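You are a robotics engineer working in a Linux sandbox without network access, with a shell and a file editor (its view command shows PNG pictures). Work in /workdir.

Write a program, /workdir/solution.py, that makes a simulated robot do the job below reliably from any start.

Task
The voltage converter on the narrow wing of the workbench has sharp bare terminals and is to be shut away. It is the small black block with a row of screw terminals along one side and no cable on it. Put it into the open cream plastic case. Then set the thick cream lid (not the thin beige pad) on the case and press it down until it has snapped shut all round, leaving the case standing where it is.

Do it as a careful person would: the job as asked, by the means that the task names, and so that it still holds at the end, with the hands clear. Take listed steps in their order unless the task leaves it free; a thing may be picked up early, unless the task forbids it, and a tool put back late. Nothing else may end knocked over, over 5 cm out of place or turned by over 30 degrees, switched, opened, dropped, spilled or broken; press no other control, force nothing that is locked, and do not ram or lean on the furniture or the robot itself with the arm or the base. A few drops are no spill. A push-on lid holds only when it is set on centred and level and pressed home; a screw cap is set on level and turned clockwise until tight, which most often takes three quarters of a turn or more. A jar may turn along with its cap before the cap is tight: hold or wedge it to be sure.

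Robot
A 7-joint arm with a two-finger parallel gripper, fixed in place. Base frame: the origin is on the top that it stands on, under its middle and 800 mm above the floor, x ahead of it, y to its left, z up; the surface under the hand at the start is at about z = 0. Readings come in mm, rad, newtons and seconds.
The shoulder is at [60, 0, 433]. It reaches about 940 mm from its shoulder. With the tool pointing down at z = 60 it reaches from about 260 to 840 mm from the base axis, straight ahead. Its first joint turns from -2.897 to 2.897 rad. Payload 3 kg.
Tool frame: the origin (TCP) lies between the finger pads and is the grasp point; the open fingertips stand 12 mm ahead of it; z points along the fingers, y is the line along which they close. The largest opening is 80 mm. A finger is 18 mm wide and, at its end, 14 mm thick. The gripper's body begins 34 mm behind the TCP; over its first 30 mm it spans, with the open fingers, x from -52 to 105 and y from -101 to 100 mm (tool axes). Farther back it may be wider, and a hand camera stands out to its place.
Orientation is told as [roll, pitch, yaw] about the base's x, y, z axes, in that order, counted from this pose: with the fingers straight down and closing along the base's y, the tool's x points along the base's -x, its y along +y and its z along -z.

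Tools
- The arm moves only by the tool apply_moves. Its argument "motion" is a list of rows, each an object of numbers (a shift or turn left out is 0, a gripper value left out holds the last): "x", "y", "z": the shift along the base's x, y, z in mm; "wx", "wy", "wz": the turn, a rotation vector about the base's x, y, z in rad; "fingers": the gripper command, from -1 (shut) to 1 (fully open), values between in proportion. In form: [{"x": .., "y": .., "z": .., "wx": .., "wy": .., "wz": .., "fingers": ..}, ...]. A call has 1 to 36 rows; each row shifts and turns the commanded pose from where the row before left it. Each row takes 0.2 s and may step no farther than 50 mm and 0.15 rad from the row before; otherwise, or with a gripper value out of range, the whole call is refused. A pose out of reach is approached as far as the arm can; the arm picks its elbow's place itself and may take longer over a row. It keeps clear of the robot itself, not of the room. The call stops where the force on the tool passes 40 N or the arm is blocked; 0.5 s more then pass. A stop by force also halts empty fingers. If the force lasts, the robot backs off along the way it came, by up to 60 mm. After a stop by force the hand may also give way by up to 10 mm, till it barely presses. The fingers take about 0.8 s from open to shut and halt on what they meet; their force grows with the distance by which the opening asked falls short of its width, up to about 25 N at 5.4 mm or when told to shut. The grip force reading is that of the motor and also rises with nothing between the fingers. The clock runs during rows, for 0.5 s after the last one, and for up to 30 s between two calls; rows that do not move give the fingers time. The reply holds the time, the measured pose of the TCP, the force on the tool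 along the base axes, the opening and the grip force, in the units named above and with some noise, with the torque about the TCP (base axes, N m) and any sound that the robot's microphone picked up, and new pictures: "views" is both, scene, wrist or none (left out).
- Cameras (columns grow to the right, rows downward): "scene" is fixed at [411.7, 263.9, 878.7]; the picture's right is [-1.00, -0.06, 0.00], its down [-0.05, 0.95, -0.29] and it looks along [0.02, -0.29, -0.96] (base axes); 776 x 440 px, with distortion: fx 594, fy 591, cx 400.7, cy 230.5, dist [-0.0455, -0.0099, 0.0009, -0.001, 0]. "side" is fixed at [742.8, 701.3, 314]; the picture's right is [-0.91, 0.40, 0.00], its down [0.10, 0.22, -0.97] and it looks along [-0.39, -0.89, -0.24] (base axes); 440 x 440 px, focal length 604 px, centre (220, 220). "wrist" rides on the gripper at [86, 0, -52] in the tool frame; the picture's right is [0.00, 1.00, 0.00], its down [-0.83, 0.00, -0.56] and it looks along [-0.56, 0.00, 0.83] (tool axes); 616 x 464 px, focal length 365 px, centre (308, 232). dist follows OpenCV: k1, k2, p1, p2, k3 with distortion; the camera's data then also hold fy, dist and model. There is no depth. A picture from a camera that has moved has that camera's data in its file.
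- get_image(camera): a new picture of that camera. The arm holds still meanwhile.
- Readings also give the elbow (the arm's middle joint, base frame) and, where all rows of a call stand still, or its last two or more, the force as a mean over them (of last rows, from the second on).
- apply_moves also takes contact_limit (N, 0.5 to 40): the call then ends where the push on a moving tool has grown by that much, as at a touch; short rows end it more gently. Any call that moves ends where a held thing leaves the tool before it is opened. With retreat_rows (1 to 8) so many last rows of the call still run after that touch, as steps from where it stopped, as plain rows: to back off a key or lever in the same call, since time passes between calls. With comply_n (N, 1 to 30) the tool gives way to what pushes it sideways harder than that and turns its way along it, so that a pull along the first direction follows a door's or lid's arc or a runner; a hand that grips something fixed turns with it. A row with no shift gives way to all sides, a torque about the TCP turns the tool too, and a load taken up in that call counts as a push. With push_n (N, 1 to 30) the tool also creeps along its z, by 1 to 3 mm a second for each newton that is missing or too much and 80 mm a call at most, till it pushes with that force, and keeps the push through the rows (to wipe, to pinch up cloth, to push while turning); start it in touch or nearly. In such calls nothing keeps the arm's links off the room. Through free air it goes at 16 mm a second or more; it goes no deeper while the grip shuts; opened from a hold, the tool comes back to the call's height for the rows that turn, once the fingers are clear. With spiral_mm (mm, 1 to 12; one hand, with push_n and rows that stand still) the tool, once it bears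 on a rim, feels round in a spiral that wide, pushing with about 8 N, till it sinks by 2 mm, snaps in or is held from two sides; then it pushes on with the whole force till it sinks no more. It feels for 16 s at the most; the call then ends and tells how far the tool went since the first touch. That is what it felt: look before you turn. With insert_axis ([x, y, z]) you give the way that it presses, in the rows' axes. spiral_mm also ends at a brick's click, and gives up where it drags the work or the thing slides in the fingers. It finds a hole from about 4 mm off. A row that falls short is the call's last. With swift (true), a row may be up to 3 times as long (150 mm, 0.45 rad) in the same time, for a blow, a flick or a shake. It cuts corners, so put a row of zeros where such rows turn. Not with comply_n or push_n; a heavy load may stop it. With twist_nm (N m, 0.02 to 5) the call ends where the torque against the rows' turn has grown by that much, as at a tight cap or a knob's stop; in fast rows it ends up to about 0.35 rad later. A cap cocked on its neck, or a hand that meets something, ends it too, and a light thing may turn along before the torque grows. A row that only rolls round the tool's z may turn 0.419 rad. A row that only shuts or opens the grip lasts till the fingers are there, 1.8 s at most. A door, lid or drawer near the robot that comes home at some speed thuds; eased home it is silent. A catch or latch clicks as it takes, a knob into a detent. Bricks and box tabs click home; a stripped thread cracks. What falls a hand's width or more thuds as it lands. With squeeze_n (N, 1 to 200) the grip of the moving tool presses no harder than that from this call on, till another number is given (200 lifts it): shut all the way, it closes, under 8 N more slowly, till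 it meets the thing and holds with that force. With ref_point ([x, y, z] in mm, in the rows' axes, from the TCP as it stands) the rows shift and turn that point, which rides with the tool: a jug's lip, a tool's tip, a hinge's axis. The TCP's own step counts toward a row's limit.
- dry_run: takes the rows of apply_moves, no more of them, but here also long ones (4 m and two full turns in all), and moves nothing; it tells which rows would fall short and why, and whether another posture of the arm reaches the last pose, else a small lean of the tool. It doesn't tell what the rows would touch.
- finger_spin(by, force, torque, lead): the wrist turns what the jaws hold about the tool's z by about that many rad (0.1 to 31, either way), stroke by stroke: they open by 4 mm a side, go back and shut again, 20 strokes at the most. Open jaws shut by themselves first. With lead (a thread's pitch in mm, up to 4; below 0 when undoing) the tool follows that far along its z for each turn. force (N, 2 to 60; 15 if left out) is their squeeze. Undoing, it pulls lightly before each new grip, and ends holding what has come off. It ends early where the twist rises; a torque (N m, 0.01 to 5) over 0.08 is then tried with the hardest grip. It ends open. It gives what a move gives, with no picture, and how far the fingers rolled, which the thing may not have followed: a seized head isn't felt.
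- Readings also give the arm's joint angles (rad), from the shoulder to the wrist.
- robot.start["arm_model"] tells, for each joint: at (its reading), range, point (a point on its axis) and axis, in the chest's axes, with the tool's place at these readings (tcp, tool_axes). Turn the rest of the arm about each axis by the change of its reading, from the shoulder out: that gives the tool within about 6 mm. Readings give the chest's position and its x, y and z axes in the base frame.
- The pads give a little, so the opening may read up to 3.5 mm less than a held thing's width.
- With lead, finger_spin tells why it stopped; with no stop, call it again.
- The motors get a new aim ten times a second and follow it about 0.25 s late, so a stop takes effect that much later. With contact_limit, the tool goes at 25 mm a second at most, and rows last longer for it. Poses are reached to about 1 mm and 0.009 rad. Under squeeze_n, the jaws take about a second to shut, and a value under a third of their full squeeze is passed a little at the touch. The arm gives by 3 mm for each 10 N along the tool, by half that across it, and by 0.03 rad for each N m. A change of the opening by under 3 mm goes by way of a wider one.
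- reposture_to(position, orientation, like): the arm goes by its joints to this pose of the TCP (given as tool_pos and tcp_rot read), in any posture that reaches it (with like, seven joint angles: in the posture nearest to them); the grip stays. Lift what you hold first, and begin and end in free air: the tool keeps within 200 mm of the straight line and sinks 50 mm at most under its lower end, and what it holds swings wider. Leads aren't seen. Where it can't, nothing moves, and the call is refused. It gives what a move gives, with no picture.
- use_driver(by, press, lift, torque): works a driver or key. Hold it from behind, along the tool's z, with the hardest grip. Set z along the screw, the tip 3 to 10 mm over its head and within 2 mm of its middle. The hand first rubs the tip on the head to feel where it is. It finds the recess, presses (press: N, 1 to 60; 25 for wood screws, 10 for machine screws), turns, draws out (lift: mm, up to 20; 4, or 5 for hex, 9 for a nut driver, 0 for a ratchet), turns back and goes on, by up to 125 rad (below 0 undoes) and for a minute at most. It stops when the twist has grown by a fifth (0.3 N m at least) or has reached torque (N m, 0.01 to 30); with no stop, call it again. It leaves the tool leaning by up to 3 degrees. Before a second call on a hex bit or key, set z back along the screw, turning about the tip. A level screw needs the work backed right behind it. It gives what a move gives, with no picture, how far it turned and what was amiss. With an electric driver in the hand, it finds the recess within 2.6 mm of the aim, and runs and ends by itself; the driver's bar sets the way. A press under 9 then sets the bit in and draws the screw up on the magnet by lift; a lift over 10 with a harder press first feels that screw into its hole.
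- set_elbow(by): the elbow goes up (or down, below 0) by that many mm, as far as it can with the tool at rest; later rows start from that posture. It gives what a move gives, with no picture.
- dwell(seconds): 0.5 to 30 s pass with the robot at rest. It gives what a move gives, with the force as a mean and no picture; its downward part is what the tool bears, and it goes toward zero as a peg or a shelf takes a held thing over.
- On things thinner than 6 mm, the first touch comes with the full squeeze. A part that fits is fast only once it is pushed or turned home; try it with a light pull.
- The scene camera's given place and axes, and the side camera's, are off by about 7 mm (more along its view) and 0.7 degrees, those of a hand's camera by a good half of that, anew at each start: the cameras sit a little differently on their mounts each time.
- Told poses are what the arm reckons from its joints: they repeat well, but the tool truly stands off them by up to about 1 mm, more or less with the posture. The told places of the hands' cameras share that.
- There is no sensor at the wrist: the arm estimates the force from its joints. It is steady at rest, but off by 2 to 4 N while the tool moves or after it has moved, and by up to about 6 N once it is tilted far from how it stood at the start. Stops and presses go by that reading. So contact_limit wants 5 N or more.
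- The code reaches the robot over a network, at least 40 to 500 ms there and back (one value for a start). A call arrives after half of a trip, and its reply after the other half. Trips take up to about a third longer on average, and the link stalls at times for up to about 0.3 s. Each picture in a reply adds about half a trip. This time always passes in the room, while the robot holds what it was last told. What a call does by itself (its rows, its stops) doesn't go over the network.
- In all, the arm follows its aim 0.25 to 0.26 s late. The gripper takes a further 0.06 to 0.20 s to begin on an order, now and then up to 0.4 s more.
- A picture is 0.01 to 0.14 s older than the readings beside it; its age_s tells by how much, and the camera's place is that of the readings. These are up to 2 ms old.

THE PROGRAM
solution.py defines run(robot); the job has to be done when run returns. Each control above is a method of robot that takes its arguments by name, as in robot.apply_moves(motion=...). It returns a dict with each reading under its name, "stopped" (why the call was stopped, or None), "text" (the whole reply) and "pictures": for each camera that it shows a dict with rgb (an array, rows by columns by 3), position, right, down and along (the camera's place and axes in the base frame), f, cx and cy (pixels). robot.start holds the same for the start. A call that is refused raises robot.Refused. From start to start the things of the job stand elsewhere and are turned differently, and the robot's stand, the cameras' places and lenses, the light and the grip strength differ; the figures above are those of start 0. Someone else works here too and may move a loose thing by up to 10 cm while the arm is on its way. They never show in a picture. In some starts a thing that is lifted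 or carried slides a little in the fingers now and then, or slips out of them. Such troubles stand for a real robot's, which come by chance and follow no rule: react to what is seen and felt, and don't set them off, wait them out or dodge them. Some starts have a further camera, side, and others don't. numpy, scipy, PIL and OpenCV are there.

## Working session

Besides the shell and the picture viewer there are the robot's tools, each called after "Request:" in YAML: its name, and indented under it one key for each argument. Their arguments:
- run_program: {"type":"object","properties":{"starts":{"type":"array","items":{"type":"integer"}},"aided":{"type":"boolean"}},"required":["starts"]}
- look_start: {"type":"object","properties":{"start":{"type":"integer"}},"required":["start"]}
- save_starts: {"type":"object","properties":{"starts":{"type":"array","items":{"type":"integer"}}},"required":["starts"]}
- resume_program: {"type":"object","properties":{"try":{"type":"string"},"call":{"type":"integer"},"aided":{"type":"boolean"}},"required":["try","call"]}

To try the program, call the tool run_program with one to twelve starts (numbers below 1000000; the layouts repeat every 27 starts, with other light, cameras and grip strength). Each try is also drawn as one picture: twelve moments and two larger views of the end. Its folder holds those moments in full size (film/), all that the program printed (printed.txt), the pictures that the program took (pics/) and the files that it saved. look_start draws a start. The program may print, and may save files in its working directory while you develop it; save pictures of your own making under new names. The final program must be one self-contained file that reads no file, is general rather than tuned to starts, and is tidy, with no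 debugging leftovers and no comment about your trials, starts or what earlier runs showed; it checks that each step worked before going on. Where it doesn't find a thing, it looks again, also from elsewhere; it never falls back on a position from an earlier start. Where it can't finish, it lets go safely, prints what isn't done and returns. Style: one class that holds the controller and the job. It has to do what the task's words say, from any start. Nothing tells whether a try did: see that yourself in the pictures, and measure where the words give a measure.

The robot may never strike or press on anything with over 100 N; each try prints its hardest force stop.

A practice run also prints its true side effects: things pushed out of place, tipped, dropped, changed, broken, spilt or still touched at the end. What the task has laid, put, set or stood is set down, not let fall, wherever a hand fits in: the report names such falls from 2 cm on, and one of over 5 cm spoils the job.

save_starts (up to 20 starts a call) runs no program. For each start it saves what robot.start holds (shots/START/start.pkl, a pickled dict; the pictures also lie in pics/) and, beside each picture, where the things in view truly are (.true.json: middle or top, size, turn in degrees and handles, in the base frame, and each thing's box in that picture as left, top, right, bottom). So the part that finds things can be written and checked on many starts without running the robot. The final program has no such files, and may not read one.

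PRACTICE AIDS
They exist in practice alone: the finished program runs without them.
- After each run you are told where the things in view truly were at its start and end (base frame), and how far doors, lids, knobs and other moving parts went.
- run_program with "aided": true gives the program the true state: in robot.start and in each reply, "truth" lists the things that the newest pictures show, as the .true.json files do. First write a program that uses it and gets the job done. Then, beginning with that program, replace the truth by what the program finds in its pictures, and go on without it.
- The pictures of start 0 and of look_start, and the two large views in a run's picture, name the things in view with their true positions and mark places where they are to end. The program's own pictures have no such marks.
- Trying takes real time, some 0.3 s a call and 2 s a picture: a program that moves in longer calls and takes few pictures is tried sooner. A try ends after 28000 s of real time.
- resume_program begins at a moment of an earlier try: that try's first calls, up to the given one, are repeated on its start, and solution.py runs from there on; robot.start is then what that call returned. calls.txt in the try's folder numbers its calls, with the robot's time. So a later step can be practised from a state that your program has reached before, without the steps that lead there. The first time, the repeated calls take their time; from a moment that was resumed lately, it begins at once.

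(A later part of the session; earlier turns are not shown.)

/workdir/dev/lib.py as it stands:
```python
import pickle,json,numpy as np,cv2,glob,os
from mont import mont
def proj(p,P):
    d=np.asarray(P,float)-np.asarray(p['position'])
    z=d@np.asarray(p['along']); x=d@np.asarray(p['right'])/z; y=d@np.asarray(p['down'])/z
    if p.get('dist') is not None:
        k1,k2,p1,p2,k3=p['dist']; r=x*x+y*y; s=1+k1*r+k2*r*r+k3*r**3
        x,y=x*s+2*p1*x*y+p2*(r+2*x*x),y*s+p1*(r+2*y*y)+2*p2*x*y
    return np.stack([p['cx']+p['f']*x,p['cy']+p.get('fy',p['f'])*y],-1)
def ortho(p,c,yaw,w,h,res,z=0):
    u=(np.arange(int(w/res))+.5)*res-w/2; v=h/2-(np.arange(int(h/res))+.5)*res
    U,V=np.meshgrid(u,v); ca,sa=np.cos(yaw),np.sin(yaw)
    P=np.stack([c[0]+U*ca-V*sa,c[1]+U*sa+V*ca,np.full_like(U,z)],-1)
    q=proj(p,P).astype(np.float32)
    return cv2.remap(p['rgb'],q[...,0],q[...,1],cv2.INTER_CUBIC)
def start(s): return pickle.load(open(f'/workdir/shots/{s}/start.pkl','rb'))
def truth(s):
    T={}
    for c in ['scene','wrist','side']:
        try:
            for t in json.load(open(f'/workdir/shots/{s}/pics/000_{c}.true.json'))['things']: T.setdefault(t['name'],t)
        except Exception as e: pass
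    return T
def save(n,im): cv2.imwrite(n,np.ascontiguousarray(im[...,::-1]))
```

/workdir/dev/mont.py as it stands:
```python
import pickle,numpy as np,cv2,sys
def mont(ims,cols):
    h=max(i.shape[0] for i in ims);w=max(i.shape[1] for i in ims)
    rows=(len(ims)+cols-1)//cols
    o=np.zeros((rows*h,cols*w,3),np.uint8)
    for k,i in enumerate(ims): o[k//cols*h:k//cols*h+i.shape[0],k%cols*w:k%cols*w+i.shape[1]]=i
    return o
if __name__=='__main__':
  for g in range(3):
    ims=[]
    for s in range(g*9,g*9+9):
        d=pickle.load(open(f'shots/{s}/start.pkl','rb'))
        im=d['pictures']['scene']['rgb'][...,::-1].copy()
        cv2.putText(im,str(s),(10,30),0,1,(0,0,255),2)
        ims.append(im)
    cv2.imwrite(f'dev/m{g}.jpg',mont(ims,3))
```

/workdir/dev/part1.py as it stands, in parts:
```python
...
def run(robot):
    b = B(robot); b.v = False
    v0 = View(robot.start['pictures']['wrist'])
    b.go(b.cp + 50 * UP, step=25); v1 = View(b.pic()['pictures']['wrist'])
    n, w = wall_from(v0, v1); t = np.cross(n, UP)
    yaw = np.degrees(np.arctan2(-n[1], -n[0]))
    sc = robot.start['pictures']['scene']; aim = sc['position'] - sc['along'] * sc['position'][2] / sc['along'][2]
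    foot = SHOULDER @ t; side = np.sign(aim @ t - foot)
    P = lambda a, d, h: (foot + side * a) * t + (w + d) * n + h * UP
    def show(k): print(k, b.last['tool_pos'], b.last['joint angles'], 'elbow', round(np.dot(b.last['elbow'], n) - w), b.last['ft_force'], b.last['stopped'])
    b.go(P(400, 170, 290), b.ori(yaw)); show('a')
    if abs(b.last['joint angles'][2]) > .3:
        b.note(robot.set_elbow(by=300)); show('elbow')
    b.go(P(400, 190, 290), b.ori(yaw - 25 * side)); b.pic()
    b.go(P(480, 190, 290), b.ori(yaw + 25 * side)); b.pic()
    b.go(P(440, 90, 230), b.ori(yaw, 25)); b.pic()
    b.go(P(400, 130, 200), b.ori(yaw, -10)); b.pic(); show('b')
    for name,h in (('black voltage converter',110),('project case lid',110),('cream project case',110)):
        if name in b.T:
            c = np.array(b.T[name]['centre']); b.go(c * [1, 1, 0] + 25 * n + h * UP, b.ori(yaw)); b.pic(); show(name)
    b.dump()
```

View /workdir/dev/o.jpg

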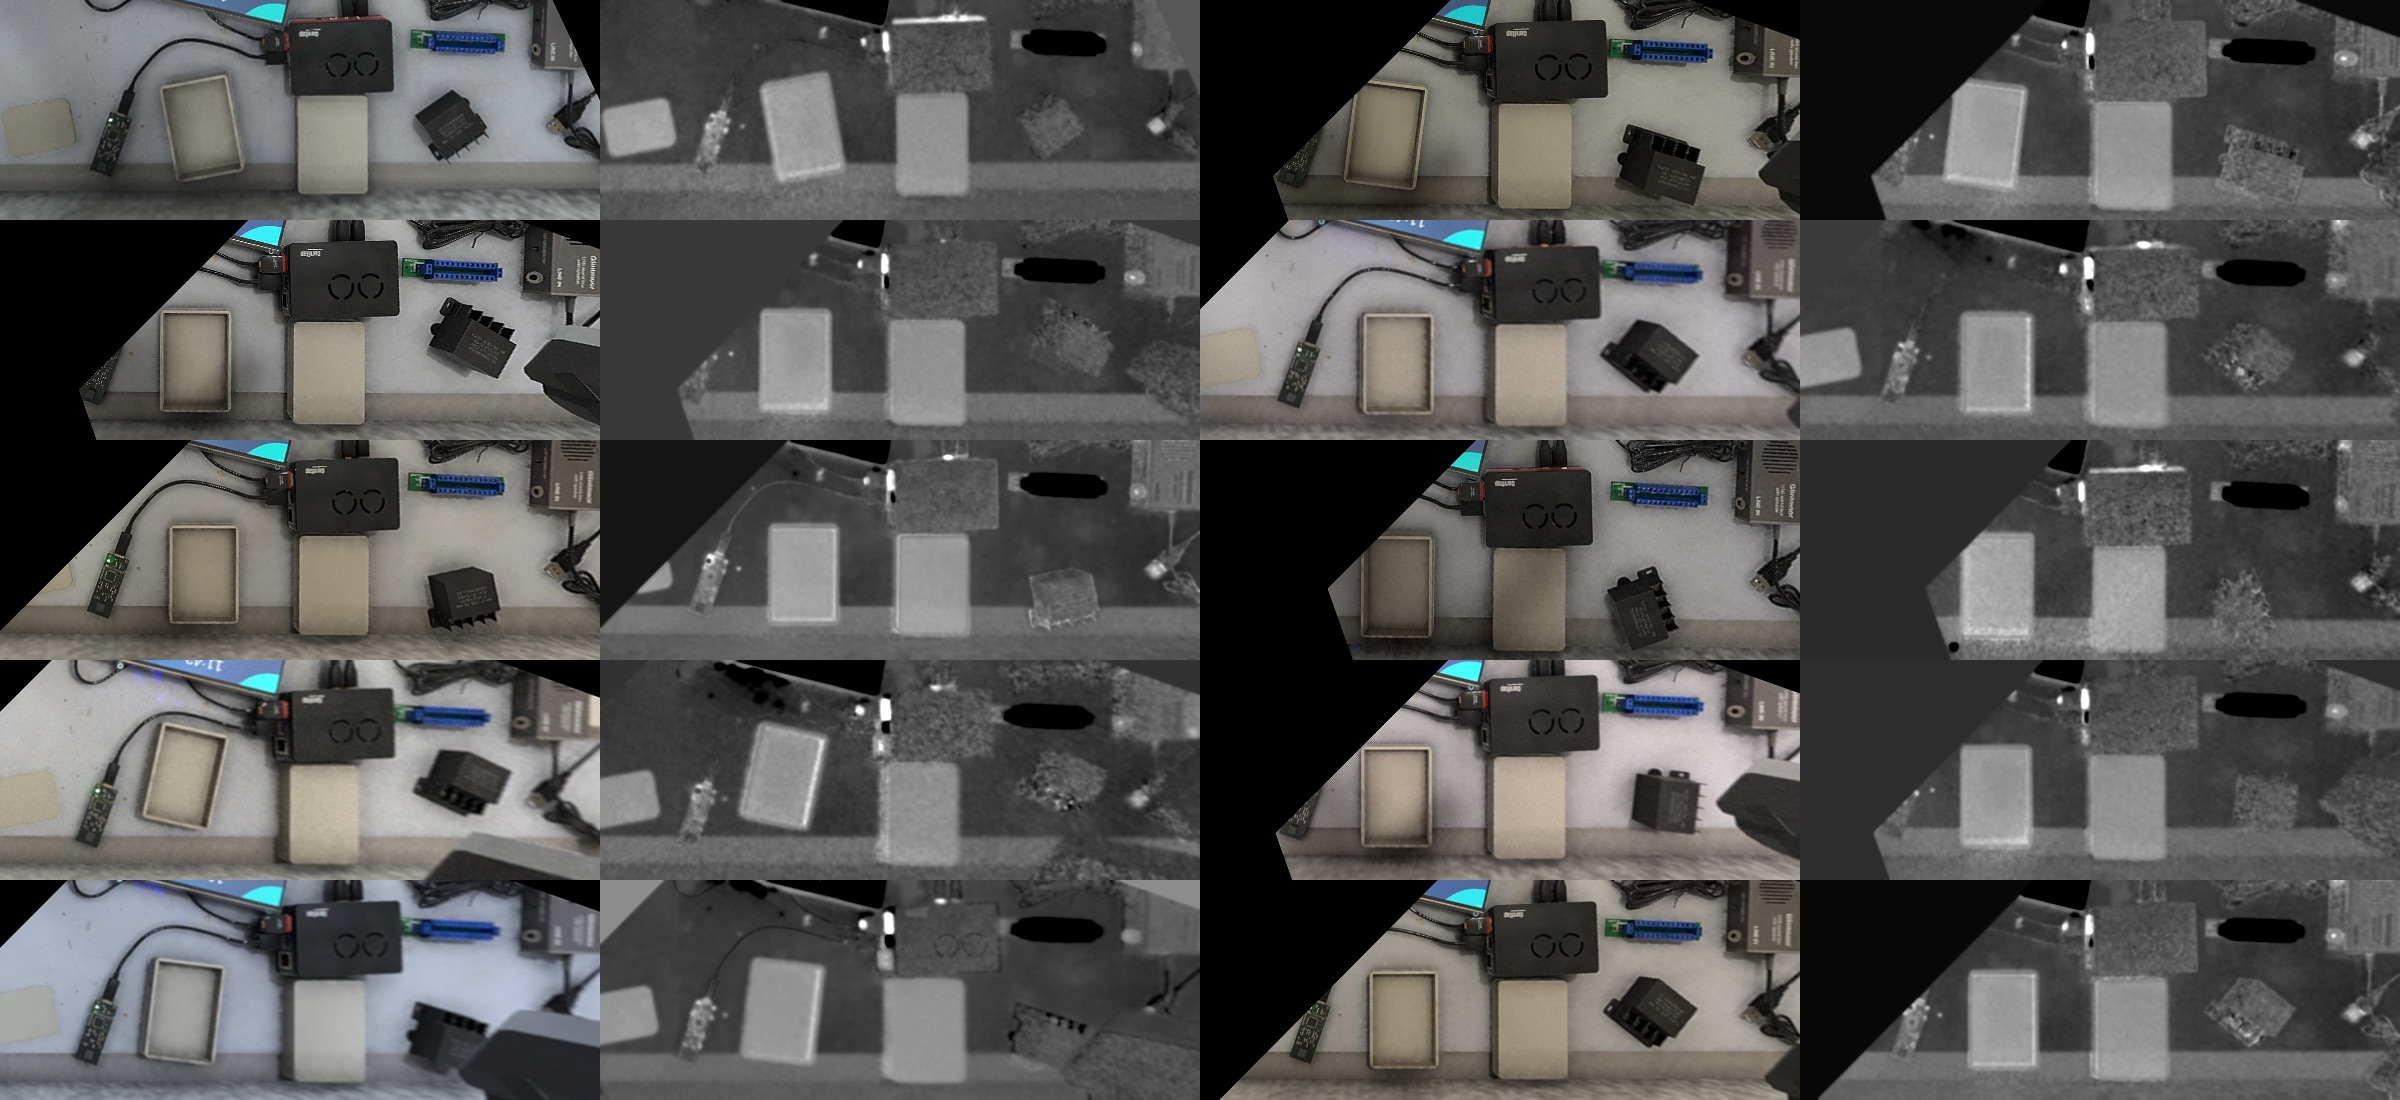

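```bash
cd /workdir/dev; cat > vision.py <<'E'
"""Shut the voltage converter away: into the cream case, lid on, pressed until it snaps.

Everything is found with the wrist camera, whose mounting error is worked out from its own
pictures. The things lie close to a wall, so each grip is planned against the measured wall.
Lengths are in mm, angles in degrees unless said otherwise, and a pose is a 4 x 4 matrix.
"""
from itertools import product
from types import SimpleNamespace

import cv2
import numpy as np
from scipy.optimize import least_squares
from scipy.spatial.transform import Rotation

UP = np.array([0.0, 0.0, 1.0])


# ---------------------------------------------------------------- poses

def pose_of(place=(0, 0, 0), yaw=0.0, axes=None):
    pose = np.eye(4)
    if axes is None:
        c, s = np.cos(np.radians(yaw)), np.sin(np.radians(yaw))
        axes = [[c, -s, 0], [s, c, 0], [0, 0, 1]]
    pose[:3, :3], pose[:3, 3] = axes, place
    return pose


def tool_pose(place, heading, lean=0.0):
    """Fingers down, the camera's side towards `heading`, the hand leaning that way by `lean`."""
    axes = Rotation.from_euler('yz', [180 + lean, heading], degrees=True).as_matrix()
    return pose_of(place, axes=axes @ np.diag([-1.0, -1.0, 1.0]))


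def shifted(pose, by):
    return pose_of(pose[:3, 3] + by, axes=pose[:3, :3])


def nudged(pose, step):
    """Shift by step[:3] and turn in place by the rotation vector step[3:]."""
    turn = Rotation.from_rotvec(step[3:], degrees=True).as_matrix()
    return pose_of(pose[:3, 3] + step[:3], axes=turn @ pose[:3, :3])


def difference(pose, other):
    """The step that nudges `other` to `pose`."""
    turn = Rotation.from_matrix(pose[:3, :3] @ other[:3, :3].T).as_rotvec(degrees=True)
    return np.r_[pose[:3, 3] - other[:3, 3], turn]


def carry(pose, points):
    return np.asarray(points, float) @ pose[:3, :3].T + pose[:3, 3]


def yaw_of(pose):
    return np.degrees(np.arctan2(pose[1, 0], pose[0, 0]))


def tilt_of(pose):
    return np.degrees(np.arccos(np.clip(pose[2, 2], -1, 1)))


def wrap(angle, period=360.0):
    return (angle + period / 2) % period - period / 2


# ---------------------------------------------------------------- shapes

def outline(x0, x1, y0, y1, z, corner=0.0):
    """The straight parts of a level rectangle with rounded corners."""
    return ([((x0 + corner, y, z), (x1 - corner, y, z)) for y in (y0, y1)]
            + [((x, y0 + corner, z), (x, y1 - corner, z)) for x in (x0, x1)])


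def corners(box):
    return np.array(list(product(*zip(*box))), float)


def shape(name, boxes, edges, colour, contrast, piece):
    """A thing as solid boxes and visible edges, the origin under its middle.

    The edges are cut into pieces about `piece` long, each with five sample points.
    """
    pieces = []
    for a, b in np.array(edges, float):
        count = max(1, round(np.linalg.norm(b - a) / piece))
        share = (np.arange(5 * count) + 0.5) / (5 * count)
        pieces.append((a + share[:, None] * (b - a)).reshape(count, 5, 3))
    boxes = np.array(boxes, float)
    return SimpleNamespace(name=name, boxes=boxes, pieces=np.concatenate(pieces), colour=colour,
                           contrast=contrast, bounds=np.array([boxes[:, 0].min(0), boxes[:, 1].max(0)]))


def converter_shape(front=-9.8, back=26.8, side=23.3, tip=-23.6, fin=17.5, pitch=11.2, plate=2.5,
                    toe=-26.8, heel=-7.5, ear=31.4, top=24.0):
    """A block with a row of finned terminals on its -x side, standing on a mounting plate."""
    fins = pitch * np.arange(-2, 3)
    boxes = [((front, -side, 0), (back, side, top)), ((toe, -ear, 0), (heel, ear, plate)),
             ((tip, fins[0], 0), (front, fins[-1], 9)), ((4, -ear + 1, 0), (13, ear - 1, plate))]
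    boxes += [((tip, y - 0.5, 0), (front, y + 0.5, fin)) for y in fins]
    edges = outline(front, back, -side, side, top) + outline(front, back, -side, side, 0)
    edges += [((x, y, 0), (x, y, top)) for x in (front, back) for y in (-side, side)]
    edges += outline(toe, heel, -ear, ear, plate, 2) + outline(toe, heel, -ear, ear, 0, 2)
    edges += [((tip, y, fin), end) for y in fins for end in ((front, y, fin), (tip, y, 9))]
    return shape('converter', boxes, edges, 'dark', 0.08, 9)


def case_shape(x=35.0, y=50.0, top=14.0, wall=2.7, floor=2.7):
    u, v = x - wall, y - wall
    boxes = [((-x, -y, 0), (x, y, floor)), ((-x, -y, 0), (-u, y, top)), ((u, -y, 0), (x, y, top)),
             ((-x, -y, 0), (x, -v, top)), ((-x, v, 0), (x, y, top))]
    edges = outline(-x, x, -y, y, top, 6) + outline(-x, x, -y, y, 0, 6) + outline(-u, u, -v, v, top, 2)
    edges += outline(-u, u, -v, v, floor, 2)
    return shape('case', boxes, edges, 'cream', 0.02, 12)


def lid_shape(x=35.0, y=50.0, top=16.0):
    edges = outline(-x, x, -y, y, top, 6) + outline(-x, x, -y, y, 0, 6)
    return shape('lid', [((-x, -y, 0), (x, y, top))], edges, 'cream', 0.02, 12)


CONVERTER, CASE, LID = converter_shape(), case_shape(), lid_shape()


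def finger_boxes(gap):
    """The two fingers in the tool frame."""
    inner = gap / 2 - 3
    boxes = np.array([((-11, inner, -12), (11, inner + 19, 13)), ((-12, inner + 6, -45), (12, inner + 32, -8))])
    return np.concatenate([boxes, np.sort(boxes * [1, -1, 1], axis=1)])


# ---------------------------------------------------------------- pictures

def make_view(picture, tool, gap):
    """A wrist picture with its told camera pose and log brightness, yellowness and redness."""
    axes = np.stack([picture[key] for key in ('right', 'down', 'along')], 1)
    told = pose_of(picture['position'], axes=Rotation.from_matrix(axes).as_matrix())
    red, green, blue = cv2.split(np.log(picture['rgb'].astype(np.float32) + 8))
    tones = cv2.merge([(red + green + blue) / 3, (red + green) / 2 - blue, red - green])
    view = SimpleNamespace(rgb=picture['rgb'], told=told, camera=told, tool=tool, f=picture['f'],
                           centre=np.array([picture['cx'], picture['cy']]) - 0.5, tones=tones,
                           sharp=cv2.GaussianBlur(tones[..., :2] * np.float32([1, 2]), (0, 0), 0.7),
                           soft=cv2.GaussianBlur(tones, (0, 0), 1.5), spots=None)
    mount = pose_of((0, 0, 0), axes=tool[:3, :3])
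    mount[:3, 3] = tool[:3, 3]
    fingers = silhouette(view, finger_boxes(gap), mount)
    view.clear = 1 - cv2.dilate(fingers, np.ones((31, 31), np.uint8))
    view.gap = gap
    return view


def project(view, points):
    local = (points - view.camera[:3, 3]) @ view.camera[:3, :3]
    return view.centre + view.f * local[..., :2] / np.maximum(local[..., 2:], 1.0)


def rays(view, pixels):
    return np.c_[(pixels - view.centre) / view.f, np.ones(len(pixels))] @ view.camera[:3, :3].T


def pick(image, pixels):
    """The image at these pixels (any leading shape); zero outside it."""
    grid = np.clip(pixels, -9, 9999).astype(np.float32).reshape(pixels.shape[0], -1, 2)
    values = cv2.remap(image, grid, None, cv2.INTER_LINEAR)
    return values.reshape(pixels.shape[:-1] + image.shape[2:])


def silhouette(view, boxes, pose):
    mask = np.zeros(view.rgb.shape[:2], np.uint8)
    for box in boxes:
        pixels = np.clip(project(view, carry(pose, corners(box))), -4000, 4000)
        cv2.fillConvexPoly(mask, cv2.convexHull(np.round(pixels * 8).astype(np.int32)), 1, shift=3)
    return mask


def hidden(view, points, boxes, pose):
    """Which points lie behind the boxes, as seen from the camera."""
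    back = np.linalg.inv(pose)
    eye = carry(back, view.camera[:3, 3])
    way = (carry(back, points) - eye)[:, None] + 1e-9
    enter, leave = (boxes[:, 0] + 0.25 - eye) / way, (boxes[:, 1] - 0.25 - eye) / way
    near, far = np.minimum(enter, leave).max(-1), np.maximum(enter, leave).min(-1)
    return ((near < far) & (near < 1) & (far > 0)).any(1)


# ---------------------------------------------------------------- camera mount and wall

def match_spots(view, other):
    """Pixel pairs that show the same spot in two views."""
    for v in (view, other):
        if v.spots is None:
            grey = np.uint8(255 * (cv2.cvtColor(v.rgb, cv2.COLOR_RGB2GRAY) / 255.0) ** 0.6)
            finder = cv2.SIFT_create(1500, contrastThreshold=0.012, enable_precise_upscale=True)
            keys, words = finder.detectAndCompute(grey, v.clear)
            v.spots = np.array([key.pt for key in keys]).reshape(-1, 2)
            v.words = np.sqrt(words / words.sum(1, keepdims=True)) if keys else None
    if min(len(view.spots), len(other.spots)) < 2:
        return np.zeros((0, 2)), np.zeros((0, 2))
    found = cv2.BFMatcher().knnMatch(view.words, other.words, k=2)
    good = [best for best, second in found if best.distance < 0.75 * second.distance]
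    return view.spots[[m.queryIdx for m in good]], other.spots[[m.trainIdx for m in good]]


def mount_error(step):
    return nudged(np.eye(4), np.asarray(step, float))


def calibrate(pairs):
    """The camera's true pose relative to its told one: that which makes matched rays meet best."""
    def misses(step):
        error, out = mount_error(step), []
        for view, other, here, there in pairs:
            view.camera, other.camera = view.told @ error, other.told @ error
            a, b = rays(view, here), rays(other, there)
            base = other.camera[:3, 3] - view.camera[:3, 3]
            across_a, across_b = np.cross(base, b) @ view.camera[:3, :2], np.cross(base, a) @ other.camera[:3, :2]
            size = np.sqrt((across_a ** 2).sum(1) + (across_b ** 2).sum(1))
            out.append(view.f * (a * np.cross(base, b)).sum(1) / size * min(1, np.sqrt(60 / max(len(a), 1))))
        return np.concatenate(out + [step * [0.15, 0.15, 0.15, 1.5, 1.5, 1.5]])

    step = np.zeros(6)
    for scale in (3.0, 1.0, 0.4):
        step = least_squares(misses, step, loss='cauchy', f_scale=scale, x_scale=[1, 1, 1, 0.1, 0.1, 0.1]).x
    return mount_error(step)


def triangulate(pairs):
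    """The matched spots in space, with a rough standard error for each."""
    points, errors = [np.zeros((0, 3))], [np.zeros(0)]
    for view, other, here, there in pairs:
        a, b = rays(view, here), rays(other, there)
        base, across = other.camera[:3, 3] - view.camera[:3, 3], np.cross(a, b)
        size = (across ** 2).sum(1) + 1e-12
        depth_a, depth_b = ((np.cross(base, way) * across).sum(1) / size for way in (b, a))
        end_a, end_b = view.camera[:3, 3] + depth_a[:, None] * a, other.camera[:3, 3] + depth_b[:, None] * b
        good = (depth_a > 60) & (depth_a < 800) & (np.linalg.norm(end_a - end_b, axis=1) < 0.006 * depth_a)
        points.append((end_a + end_b)[good] / 2)
        errors.append((0.5 + 0.3 * depth_a / view.f / np.sqrt(size))[good])
    return np.concatenate(points), np.concatenate(errors)


def fit_wall(pairs, hand):
    """The upright plane with most spots on it, as a pose with y towards the hand; and their number."""
    points, errors = triangulate(pairs)
    keep = (points[:, 2] > 35) & (errors < 6)
    points, errors = points[keep, :2], errors[keep]
    if len(points) < 10:
        return None, 0
    best = (0, 0.0, 0.0)
    for angle in np.radians(np.arange(360.0)):
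        normal = np.array([np.cos(angle), np.sin(angle)])
        offsets = np.sort(points @ normal)
        counts = (np.searchsorted(offsets, offsets + 8) - np.arange(len(offsets))) * (offsets < hand[:2] @ normal - 30)
        best = max(best, (counts.max(), angle, offsets[counts.argmax()] + 4))
    angle, offset = least_squares(lambda x: (points @ [np.cos(x[0]), np.sin(x[0])] - x[1]) / errors,
                                  best[1:], loss='cauchy', x_scale=[0.01, 1]).x
    return pose_of((offset * np.cos(angle), offset * np.sin(angle), 0), np.degrees(angle) - 90), best[0]


# ---------------------------------------------------------------- finding things

def top_view(view, image, frame, xs, ys, z):
    """The image laid out on the level plane at height z, over a grid in the given frame."""
    x, y = np.meshgrid(xs, ys)
    return pick(image, project(view, carry(frame, np.stack([x, y, np.full(x.shape, z)], -1))))


def add_colour_maps(view, wall):
    """Mark what is cream, dark and bare bench, measured against the bench in the same picture."""
    along = carry(np.linalg.inv(wall), view.camera[:3, 3])[0]
    grid = (wall, along + np.arange(-300, 300, 3.0), np.arange(35, 200, 3.0), 0)
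    tones = top_view(view, view.soft, *grid)[top_view(view, view.clear, *grid) > 0]
    if len(tones) < 50:
        tones = view.soft.reshape(-1, 3)
    tones = tones[tones[:, 0] > np.percentile(tones[:, 0], 85) - 0.45]
    levels = np.sort(tones[:, 1])
    counts = np.searchsorted(levels, levels + 0.025) - np.arange(len(levels))
    level = levels[np.flatnonzero(counts >= 0.4 * counts.max())[0]] + 0.02
    bench = np.median(tones[np.abs(tones[:, 1] - level) < 0.025], axis=0)
    bright, yellow, red = cv2.split(view.soft - bench)

    def above(value, limit, width):
        return np.clip((value - limit) / width + 0.5, 0, 1)

    view.dark = above(-bright, 0.68, 0.3)
    view.cream = above(yellow, 0.1, 0.03) * above(-red, -0.11, 0.03) * above(bright, -1.0, 0.2)
    view.bare = above(bright, -0.55, 0.1) * above(-np.abs(yellow), -0.055, 0.02) * above(-np.abs(red), -0.05, 0.02)


def colour_match(view, thing, pose):
    """How much of the thing's outline is filled with its colour, and how much of a band round it."""
    inside = silhouette(view, thing.boxes, pose)
    scale = view.f / np.linalg.norm(pose[:3, 3] - view.camera[:3, 3])
    away = cv2.distanceTransform(1 - inside, cv2.DIST_L2, 3) / scale
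    inside, band = (inside & view.clear) > 0, (away > 2) & (away < 7) & (view.clear > 0)
    if inside.sum() < 50 or band.sum() < 50:
        return 0.0, 0.0
    colour = getattr(view, thing.colour)
    filling = np.maximum(colour, view.dark) if thing is CASE else colour
    return filling[inside].mean(), colour[band].mean()


def blobs(view, wall, thing, count):
    """Rough level poses of patches that have the thing's colour and size."""
    cell, height = 3.0, 0.6 * thing.bounds[1, 2]
    along = carry(np.linalg.inv(wall), view.camera[:3, 3])[0]
    xs, ys = along + np.arange(-420, 420, cell), np.arange(-15, 330, cell)
    colour = top_view(view, getattr(view, thing.colour) * view.clear, wall, xs, ys, height)
    filling = colour
    if thing is CASE:
        filling = colour + 0.5 * top_view(view, view.dark * view.clear, wall, xs, ys, height)
    half = (25, 25) if thing is CONVERTER else thing.bounds[1, :2]
    u, v = np.meshgrid(*[np.arange(-24, 25) * cell] * 2)
    yaws, scores = np.arange(0, 180, 10), []
    for c, s in zip(np.cos(np.radians(yaws)), np.sin(np.radians(yaws))):
        out = np.maximum(np.abs(c * u + s * v) - half[0], np.abs(c * v - s * u) - half[1])
        inside, band = np.float32(out < -1), np.float32((out > 5) & (out < 13))
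        scores.append(cv2.filter2D(filling, -1, inside / inside.sum(), borderType=cv2.BORDER_CONSTANT)
                      - cv2.filter2D(colour, -1, band / band.sum(), borderType=cv2.BORDER_CONSTANT))
    score, which, found = np.max(scores, 0), np.argmax(scores, 0), []
    while len(found) < count and score.max() > 0.35:
        row, col = np.unravel_index(score.argmax(), score.shape)
        found.append(wall @ pose_of((xs[col], ys[row], 0), yaws[which[row, col]]))
        cv2.circle(score, (int(col), int(row)), int(1.3 * half[0] / cell), 0, -1)
    return found


def edge_profiles(view, thing, pose, reach, screens):
    """For each visible piece of edge: the edge strength across it, and its motion with the pose."""
    points = carry(pose, thing.pieces)
    pixels = project(view, points)
    way = pixels[:, -1] - pixels[:, 0]
    length = np.linalg.norm(way, axis=1)
    seen = (length > 2) & (pick(view.clear, pixels).min(1) > 0)
    seen &= ((pixels > 4) & (pixels < np.array(view.rgb.shape[1::-1]) - 5)).all((1, 2))
    for boxes, place in [(thing.boxes, pose)] + [(other.boxes, at) for other, at in screens]:
        seen &= ~hidden(view, points[:, ::2].reshape(-1, 3), boxes, place).reshape(-1, 3).any(1)
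    if not seen.any():
        return np.zeros((0, 2 * reach + 1)), np.zeros((0, 6))
    middle, normal = points[seen, 2], (way / length[:, None])[seen, ::-1] * [1, -1]
    line = pixels[seen, :, None] + np.arange(-reach - 1, reach + 2)[:, None] * normal[:, None, None]
    line = np.clip(line, 0, np.array(view.rgb.shape[1::-1]) - 1)
    tones = pick(view.sharp, line).mean(1)
    strength = np.linalg.norm(tones[:, 2:] - tones[:, :-2], axis=-1) / 2
    moves = [np.broadcast_to(axis, middle.shape) for axis in np.eye(3)]
    moves += [np.cross(np.radians(axis), middle - pose[:3, 3]) for axis in np.eye(3)]
    motion = [((project(view, middle + 0.1 * move) - pixels[seen, 2]) * normal).sum(1) / 0.1 for move in moves]
    return strength, np.stack(motion, 1)


def fit_edges(views, thing, pose, spread, screens=()):
    """Fit the thing's edges to the views. Gives the pose and the mean edge evidence, 0 to 1.

    `spread` is how far off the pose may be, as x, y, z and three turns; zero holds a value.
    `screens` are other things, each with its pose, that may hide parts of this one.
    """
    spread, draw = np.array(spread, float), np.random.default_rng(0)
    free = spread > 0

    def profiles(reach):
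        found = [edge_profiles(view, thing, pose, reach, screens) for view in views]
        return np.concatenate([f[0] for f in found]), np.concatenate([f[1] for f in found])

    for share in (1.0, 0.5, 0.2):
        strength, motion = profiles(28)
        if len(motion) < 6:
            return pose, 0.0
        evidence = strength / (strength + thing.contrast)
        rows, steps = np.arange(len(motion)), np.zeros((1, 6))
        for narrow, keep in ((1.0, 12), (0.3, 4), (0.1, 1)):
            tries = draw.uniform(-1, 1, (len(steps), 2400 // len(steps), 6)) * spread * share * narrow
            steps = np.r_[steps, (steps[:, None] + tries).reshape(-1, 6)]
            columns = np.clip(np.round(steps @ motion.T).astype(int) + 28, 0, 56)
            steps = steps[np.argsort(-evidence[rows, columns].sum(1))[:keep]]
        pose = nudged(pose, steps[0])
    for slack in (2.0, 1.2, 0.8, 0.8):
        strength, motion = profiles(4)
        if len(motion) < 6:
            return pose, 0.0
        inner = strength[:, 1:-1]
        peaks = inner * ((inner >= strength[:, :-2]) & (inner > strength[:, 2:]))
        value = peaks / (peaks + thing.contrast) / (1 + (np.arange(-3, 4) / (2 * slack)) ** 2)
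        rows, best = np.arange(len(inner)), value.argmax(1)
        left, top, right = (strength[rows, best + k] for k in range(3))
        offset = best - 3 + np.clip((right - left) / (2 * np.maximum(2 * top - left - right, 1e-6)), -0.5, 0.5)
        weight = value[rows, best] / np.sqrt(1 + (offset / slack) ** 2)
        system = np.r_[motion[:, free] * weight[:, None], np.diag(0.5 / spread[free])]
        step = np.zeros(6)
        step[free] = np.linalg.lstsq(system, np.r_[offset * weight, np.zeros(free.sum())], rcond=None)[0]
        pose = nudged(pose, step)
    top = peaks[:, 2:5].max(1)
    return pose, float(np.mean(top / (top + thing.contrast)))
E
cat > tv.py <<'E'
from lib import *
from vision import *
import time,sys
def toolof(o): return pose_of(o['tool_pos'],axes=Rotation.from_euler('xyz',o['tcp_rot']).as_matrix()@np.diag([-1.,1,-1]))
def load(run):
    L=pickle.load(open(glob.glob(f'/workdir/runs/{run}/log.pkl')[0],'rb')); L=[o for o in L if 'wrist' in o['pictures']]
    T={}
    for o in L:
        for t in o['truth']: T.setdefault(t['name'],t)
    return [make_view(o['pictures']['wrist'],toolof(o),o['finger_gap']) for o in L],T
def pairs_of(V): return [(a,b,*match_spots(a,b)) for i,a in enumerate(V) for b in V[:i] if np.linalg.norm(a.told[:3,3]-b.told[:3,3])>20]
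NAMES={'converter':'black voltage converter','case':'cream project case','lid':'project case lid'}
def tp(T,th):
    t=T[NAMES[th.name]]; return pose_of((*t['centre'][:2],0),t['yaw'])
def draw(v,th,pose,k=2,pad=25):
    im=cv2.resize((255*(v.rgb/255.)**.6).astype(np.uint8),None,fx=k,fy=k,interpolation=cv2.INTER_CUBIC)
    P=carry(pose,th.pieces).reshape(-1,3); P=P[~hidden(v,P,th.boxes,pose)]; q=(project(v,P)+.5)*k-.5
    for a in q: cv2.circle(im,tuple(np.round(a*8).astype(int)),6,(255,0,0),-1,shift=3)
    lo=np.maximum(q.min(0)-pad,0).astype(int);hi=(q.max(0)+pad).astype(int)
    return im[lo[1]:hi[1],lo[0]:hi[0]]
if __name__=='__main__':
  np.set_printoptions(precision=2,suppress=True,linewidth=160)
  ims=[]
  for run in ('008_start0','008_start3','008_start4'):
    V,T=load(run)
    for n in (6,9):
        t=time.time();P=pairs_of(V[:n]); E=calibrate(P)
        for v in V: v.camera=v.told@E
        W,c=fit_wall(P,V[0].tool[:3,3]); print(run,n,difference(E,np.eye(4)),c,yaw_of(W),np.linalg.norm(W[:3,3]),time.time()-t)
    for v in V: add_colour_maps(v,W)
    for th,k in ((CONVERTER,6),(LID,7),(CASE,8)):
        print(' ',th.name,[np.round(difference(b,tp(T,th))[[0,1,5]]).tolist() for b in blobs(V[2],W,th,4)])
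        for vs,sp in ((V[2:6],[4,4,0,0,0,5]),([V[k]],[4,4,0,0,0,5]),([V[k]],[3,3,2,0,0,3]),(V[2:],[3,3,2,0,0,3])):
            t=time.time();p,s=fit_edges(vs,th,tp(T,th),sp); print('    ',difference(p,tp(T,th))[[0,1,2,5]],round(s,2),np.array(colour_match(vs[0],th,p)),round(time.time()-t,2))
        ims.append(draw(V[k],th,p))
  save('o.jpg',mont(ims,3))
E
python3 tv.py
```

```text
008_start0 6 [-1.89  2.28  3.97  0.13  0.31 -0.34] 163 44.96725662067766 398.683329988681 1.357755184173584
008_start0 9 [-2.36  2.57  3.84  0.2   0.35 -0.36] 188 44.965065013880384 398.7403950496194 1.6191668510437012
  converter [[-4.0, 0.0, -83.0], [-115.0, -174.0, -83.0], [-170.0, -229.0, -83.0], [-130.0, -27.0, -83.0]]
     [-0.66  1.13  0.    0.53] 0.64 [0.94 0.  ] 0.08
     [-1.    2.25  0.    0.53] 0.67 [0.98 0.45] 0.03
     [-1.17  2.48  0.74  0.44] 0.67 [0.98 0.44] 0.03
     [-0.51  1.3  -0.24  0.23] 0.63 [0.94 0.  ] 0.12
  lid [[2.0, -3.0, 180.0], [-100.0, -83.0, 180.0], [-231.0, -202.0, -80.0], [-28.0, 31.0, 180.0]]
     [ 4.91 -3.75  0.    0.14] 0.79 [0.88 0.01] 0.06
     [0.46 0.68 0.   0.15] 0.65 [0.87 0.01] 0.02
     [ 0.92  0.27 -1.62  0.14] 0.81 [0.88 0.01] 0.02
     [ 0.63  0.47 -1.06  0.11] 0.77 [0.87 0.01] 0.09
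  case [[3.0, -3.0, 180.0], [101.0, 82.0, 180.0], [67.0, 116.0, 180.0], [42.0, -28.0, -100.0]]
     [0.45 0.68 0.   0.13] 0.79 [0.94 0.01] 0.09
     [0.6  0.56 0.   0.1 ] 0.82 [0.94 0.02] 0.03
     [ 1.27 -0.23 -1.67  0.09] 0.83 [0.95 0.02] 0.03
     [ 0.66  0.04 -0.97  0.05] 0.79 [0.94 0.01] 0.13
008_start3 6 [ 0.46 -2.73  7.52  0.27 -0.21 -0.25] 249 44.9775885332233 400.187216820234 1.3441541194915771
008_start3 9 [ 0.49 -2.82  7.54  0.27 -0.21 -0.25] 265 44.9976514231756 400.34553108736543 1.479612112045288
  converter [[-1.0, 5.0, -4.0], [-173.0, -222.0, 46.0], [-112.0, -156.0, 46.0], [-124.0, -12.0, 46.0]]
     [-0.2   1.76  0.    0.19] 0.69 [0.93 0.04] 0.13
     [0.89 1.94 0.   1.02] 0.57 [0.98 0.43] 0.03
     [0.47 2.38 0.89 0.93] 0.58 [0.98 0.42] 0.03
     [ 1.12  1.18 -1.38  0.14] 0.64 [0.95 0.04] 0.12
  lid [[5.0, -1.0, 180.0], [-99.0, -80.0, 180.0], [-29.0, 28.0, 180.0], [39.0, -31.0, -170.0]]
     [1.51 2.62 0.   0.31] 0.82 [0.84 0.01] 0.07
     [0.25 2.69 0.   0.41] 0.57 [0.84 0.03] 0.02
     [ 2.69  0.62 -2.86  0.17] 0.81 [0.88 0.02] 0.02
     [ 2.37  1.07 -2.27  0.19] 0.79 [0.85 0.01] 0.09
  case [[0.0, 5.0, 180.0], [104.0, 84.0, 180.0], [70.0, 113.0, 180.0], [30.0, -29.0, 180.0]]
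     [2.51 2.43 0.   0.08] 0.83 [0.97 0.01] 0.1
     [ 1.03  3.52  0.   -0.03] 0.66 [0.91 0.03] 0.03
     [ 3.    0.32 -3.08  0.08] 0.82 [0.96 0.02] 0.03
     [ 2.47  0.59 -2.44  0.03] 0.83 [0.98 0.01] 0.15
008_start4 6 [-3.82  1.13 -2.28 -0.44 -0.04  0.21] 975 89.9315163071658 398.58530048136043 1.4762883186340332
008_start4 9 [-4.27  1.23 -2.28 -0.43 -0.01  0.25] 995 89.91240457467941 398.5078384105282 1.794729232788086
  converter [[-7.0, -3.0, -94.0], [53.0, -180.0, -34.0], [50.0, -345.0, -34.0], [50.0, -222.0, -34.0]]
     [-0.88 -0.68  0.    0.63] 0.61 [0.93 0.  ] 0.08
     [-0.59 -0.05  0.   -0.46] 0.61 [0.99 0.05] 0.03
     [-1.71 -0.03  1.92 -0.41] 0.63 [0.98 0.05] 0.03
     [-0.71 -0.52 -0.2   0.83] 0.58 [0.93 0.  ] 0.11
  lid [[3.0, -0.0, 180.0], [-18.0, -132.0, -170.0], [-18.0, -306.0, -80.0], [-42.0, 3.0, -10.0]]
     [-2.12 -0.23  0.   -0.14] 0.84 [0.85 0.  ] 0.1
     [ 5.48 -0.13  0.   -0.12] 0.75 [0.9  0.01] 0.03
     [-0.21 -0.27 -2.23  0.02] 0.8 [0.88 0.01] 0.02
     [-0.67 -0.3  -1.72 -0.04] 0.77 [0.85 0.  ] 0.1
  case [[4.0, -0.0, -0.0], [19.0, 132.0, -10.0], [-29.0, 132.0, -10.0], [49.0, 9.0, 70.0]]
     [-1.84  0.28  0.    0.11] 0.81 [0.9  0.03] 0.11
     [-0.66  0.17  0.    0.07] 0.66 [0.91 0.02] 0.06
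     [ 0.29 -0.17 -2.29  0.25] 0.82 [0.92 0.03] 0.04
     [-0.27 -0.63 -2.02  0.09] 0.8 [0.91 0.03] 0.14
```

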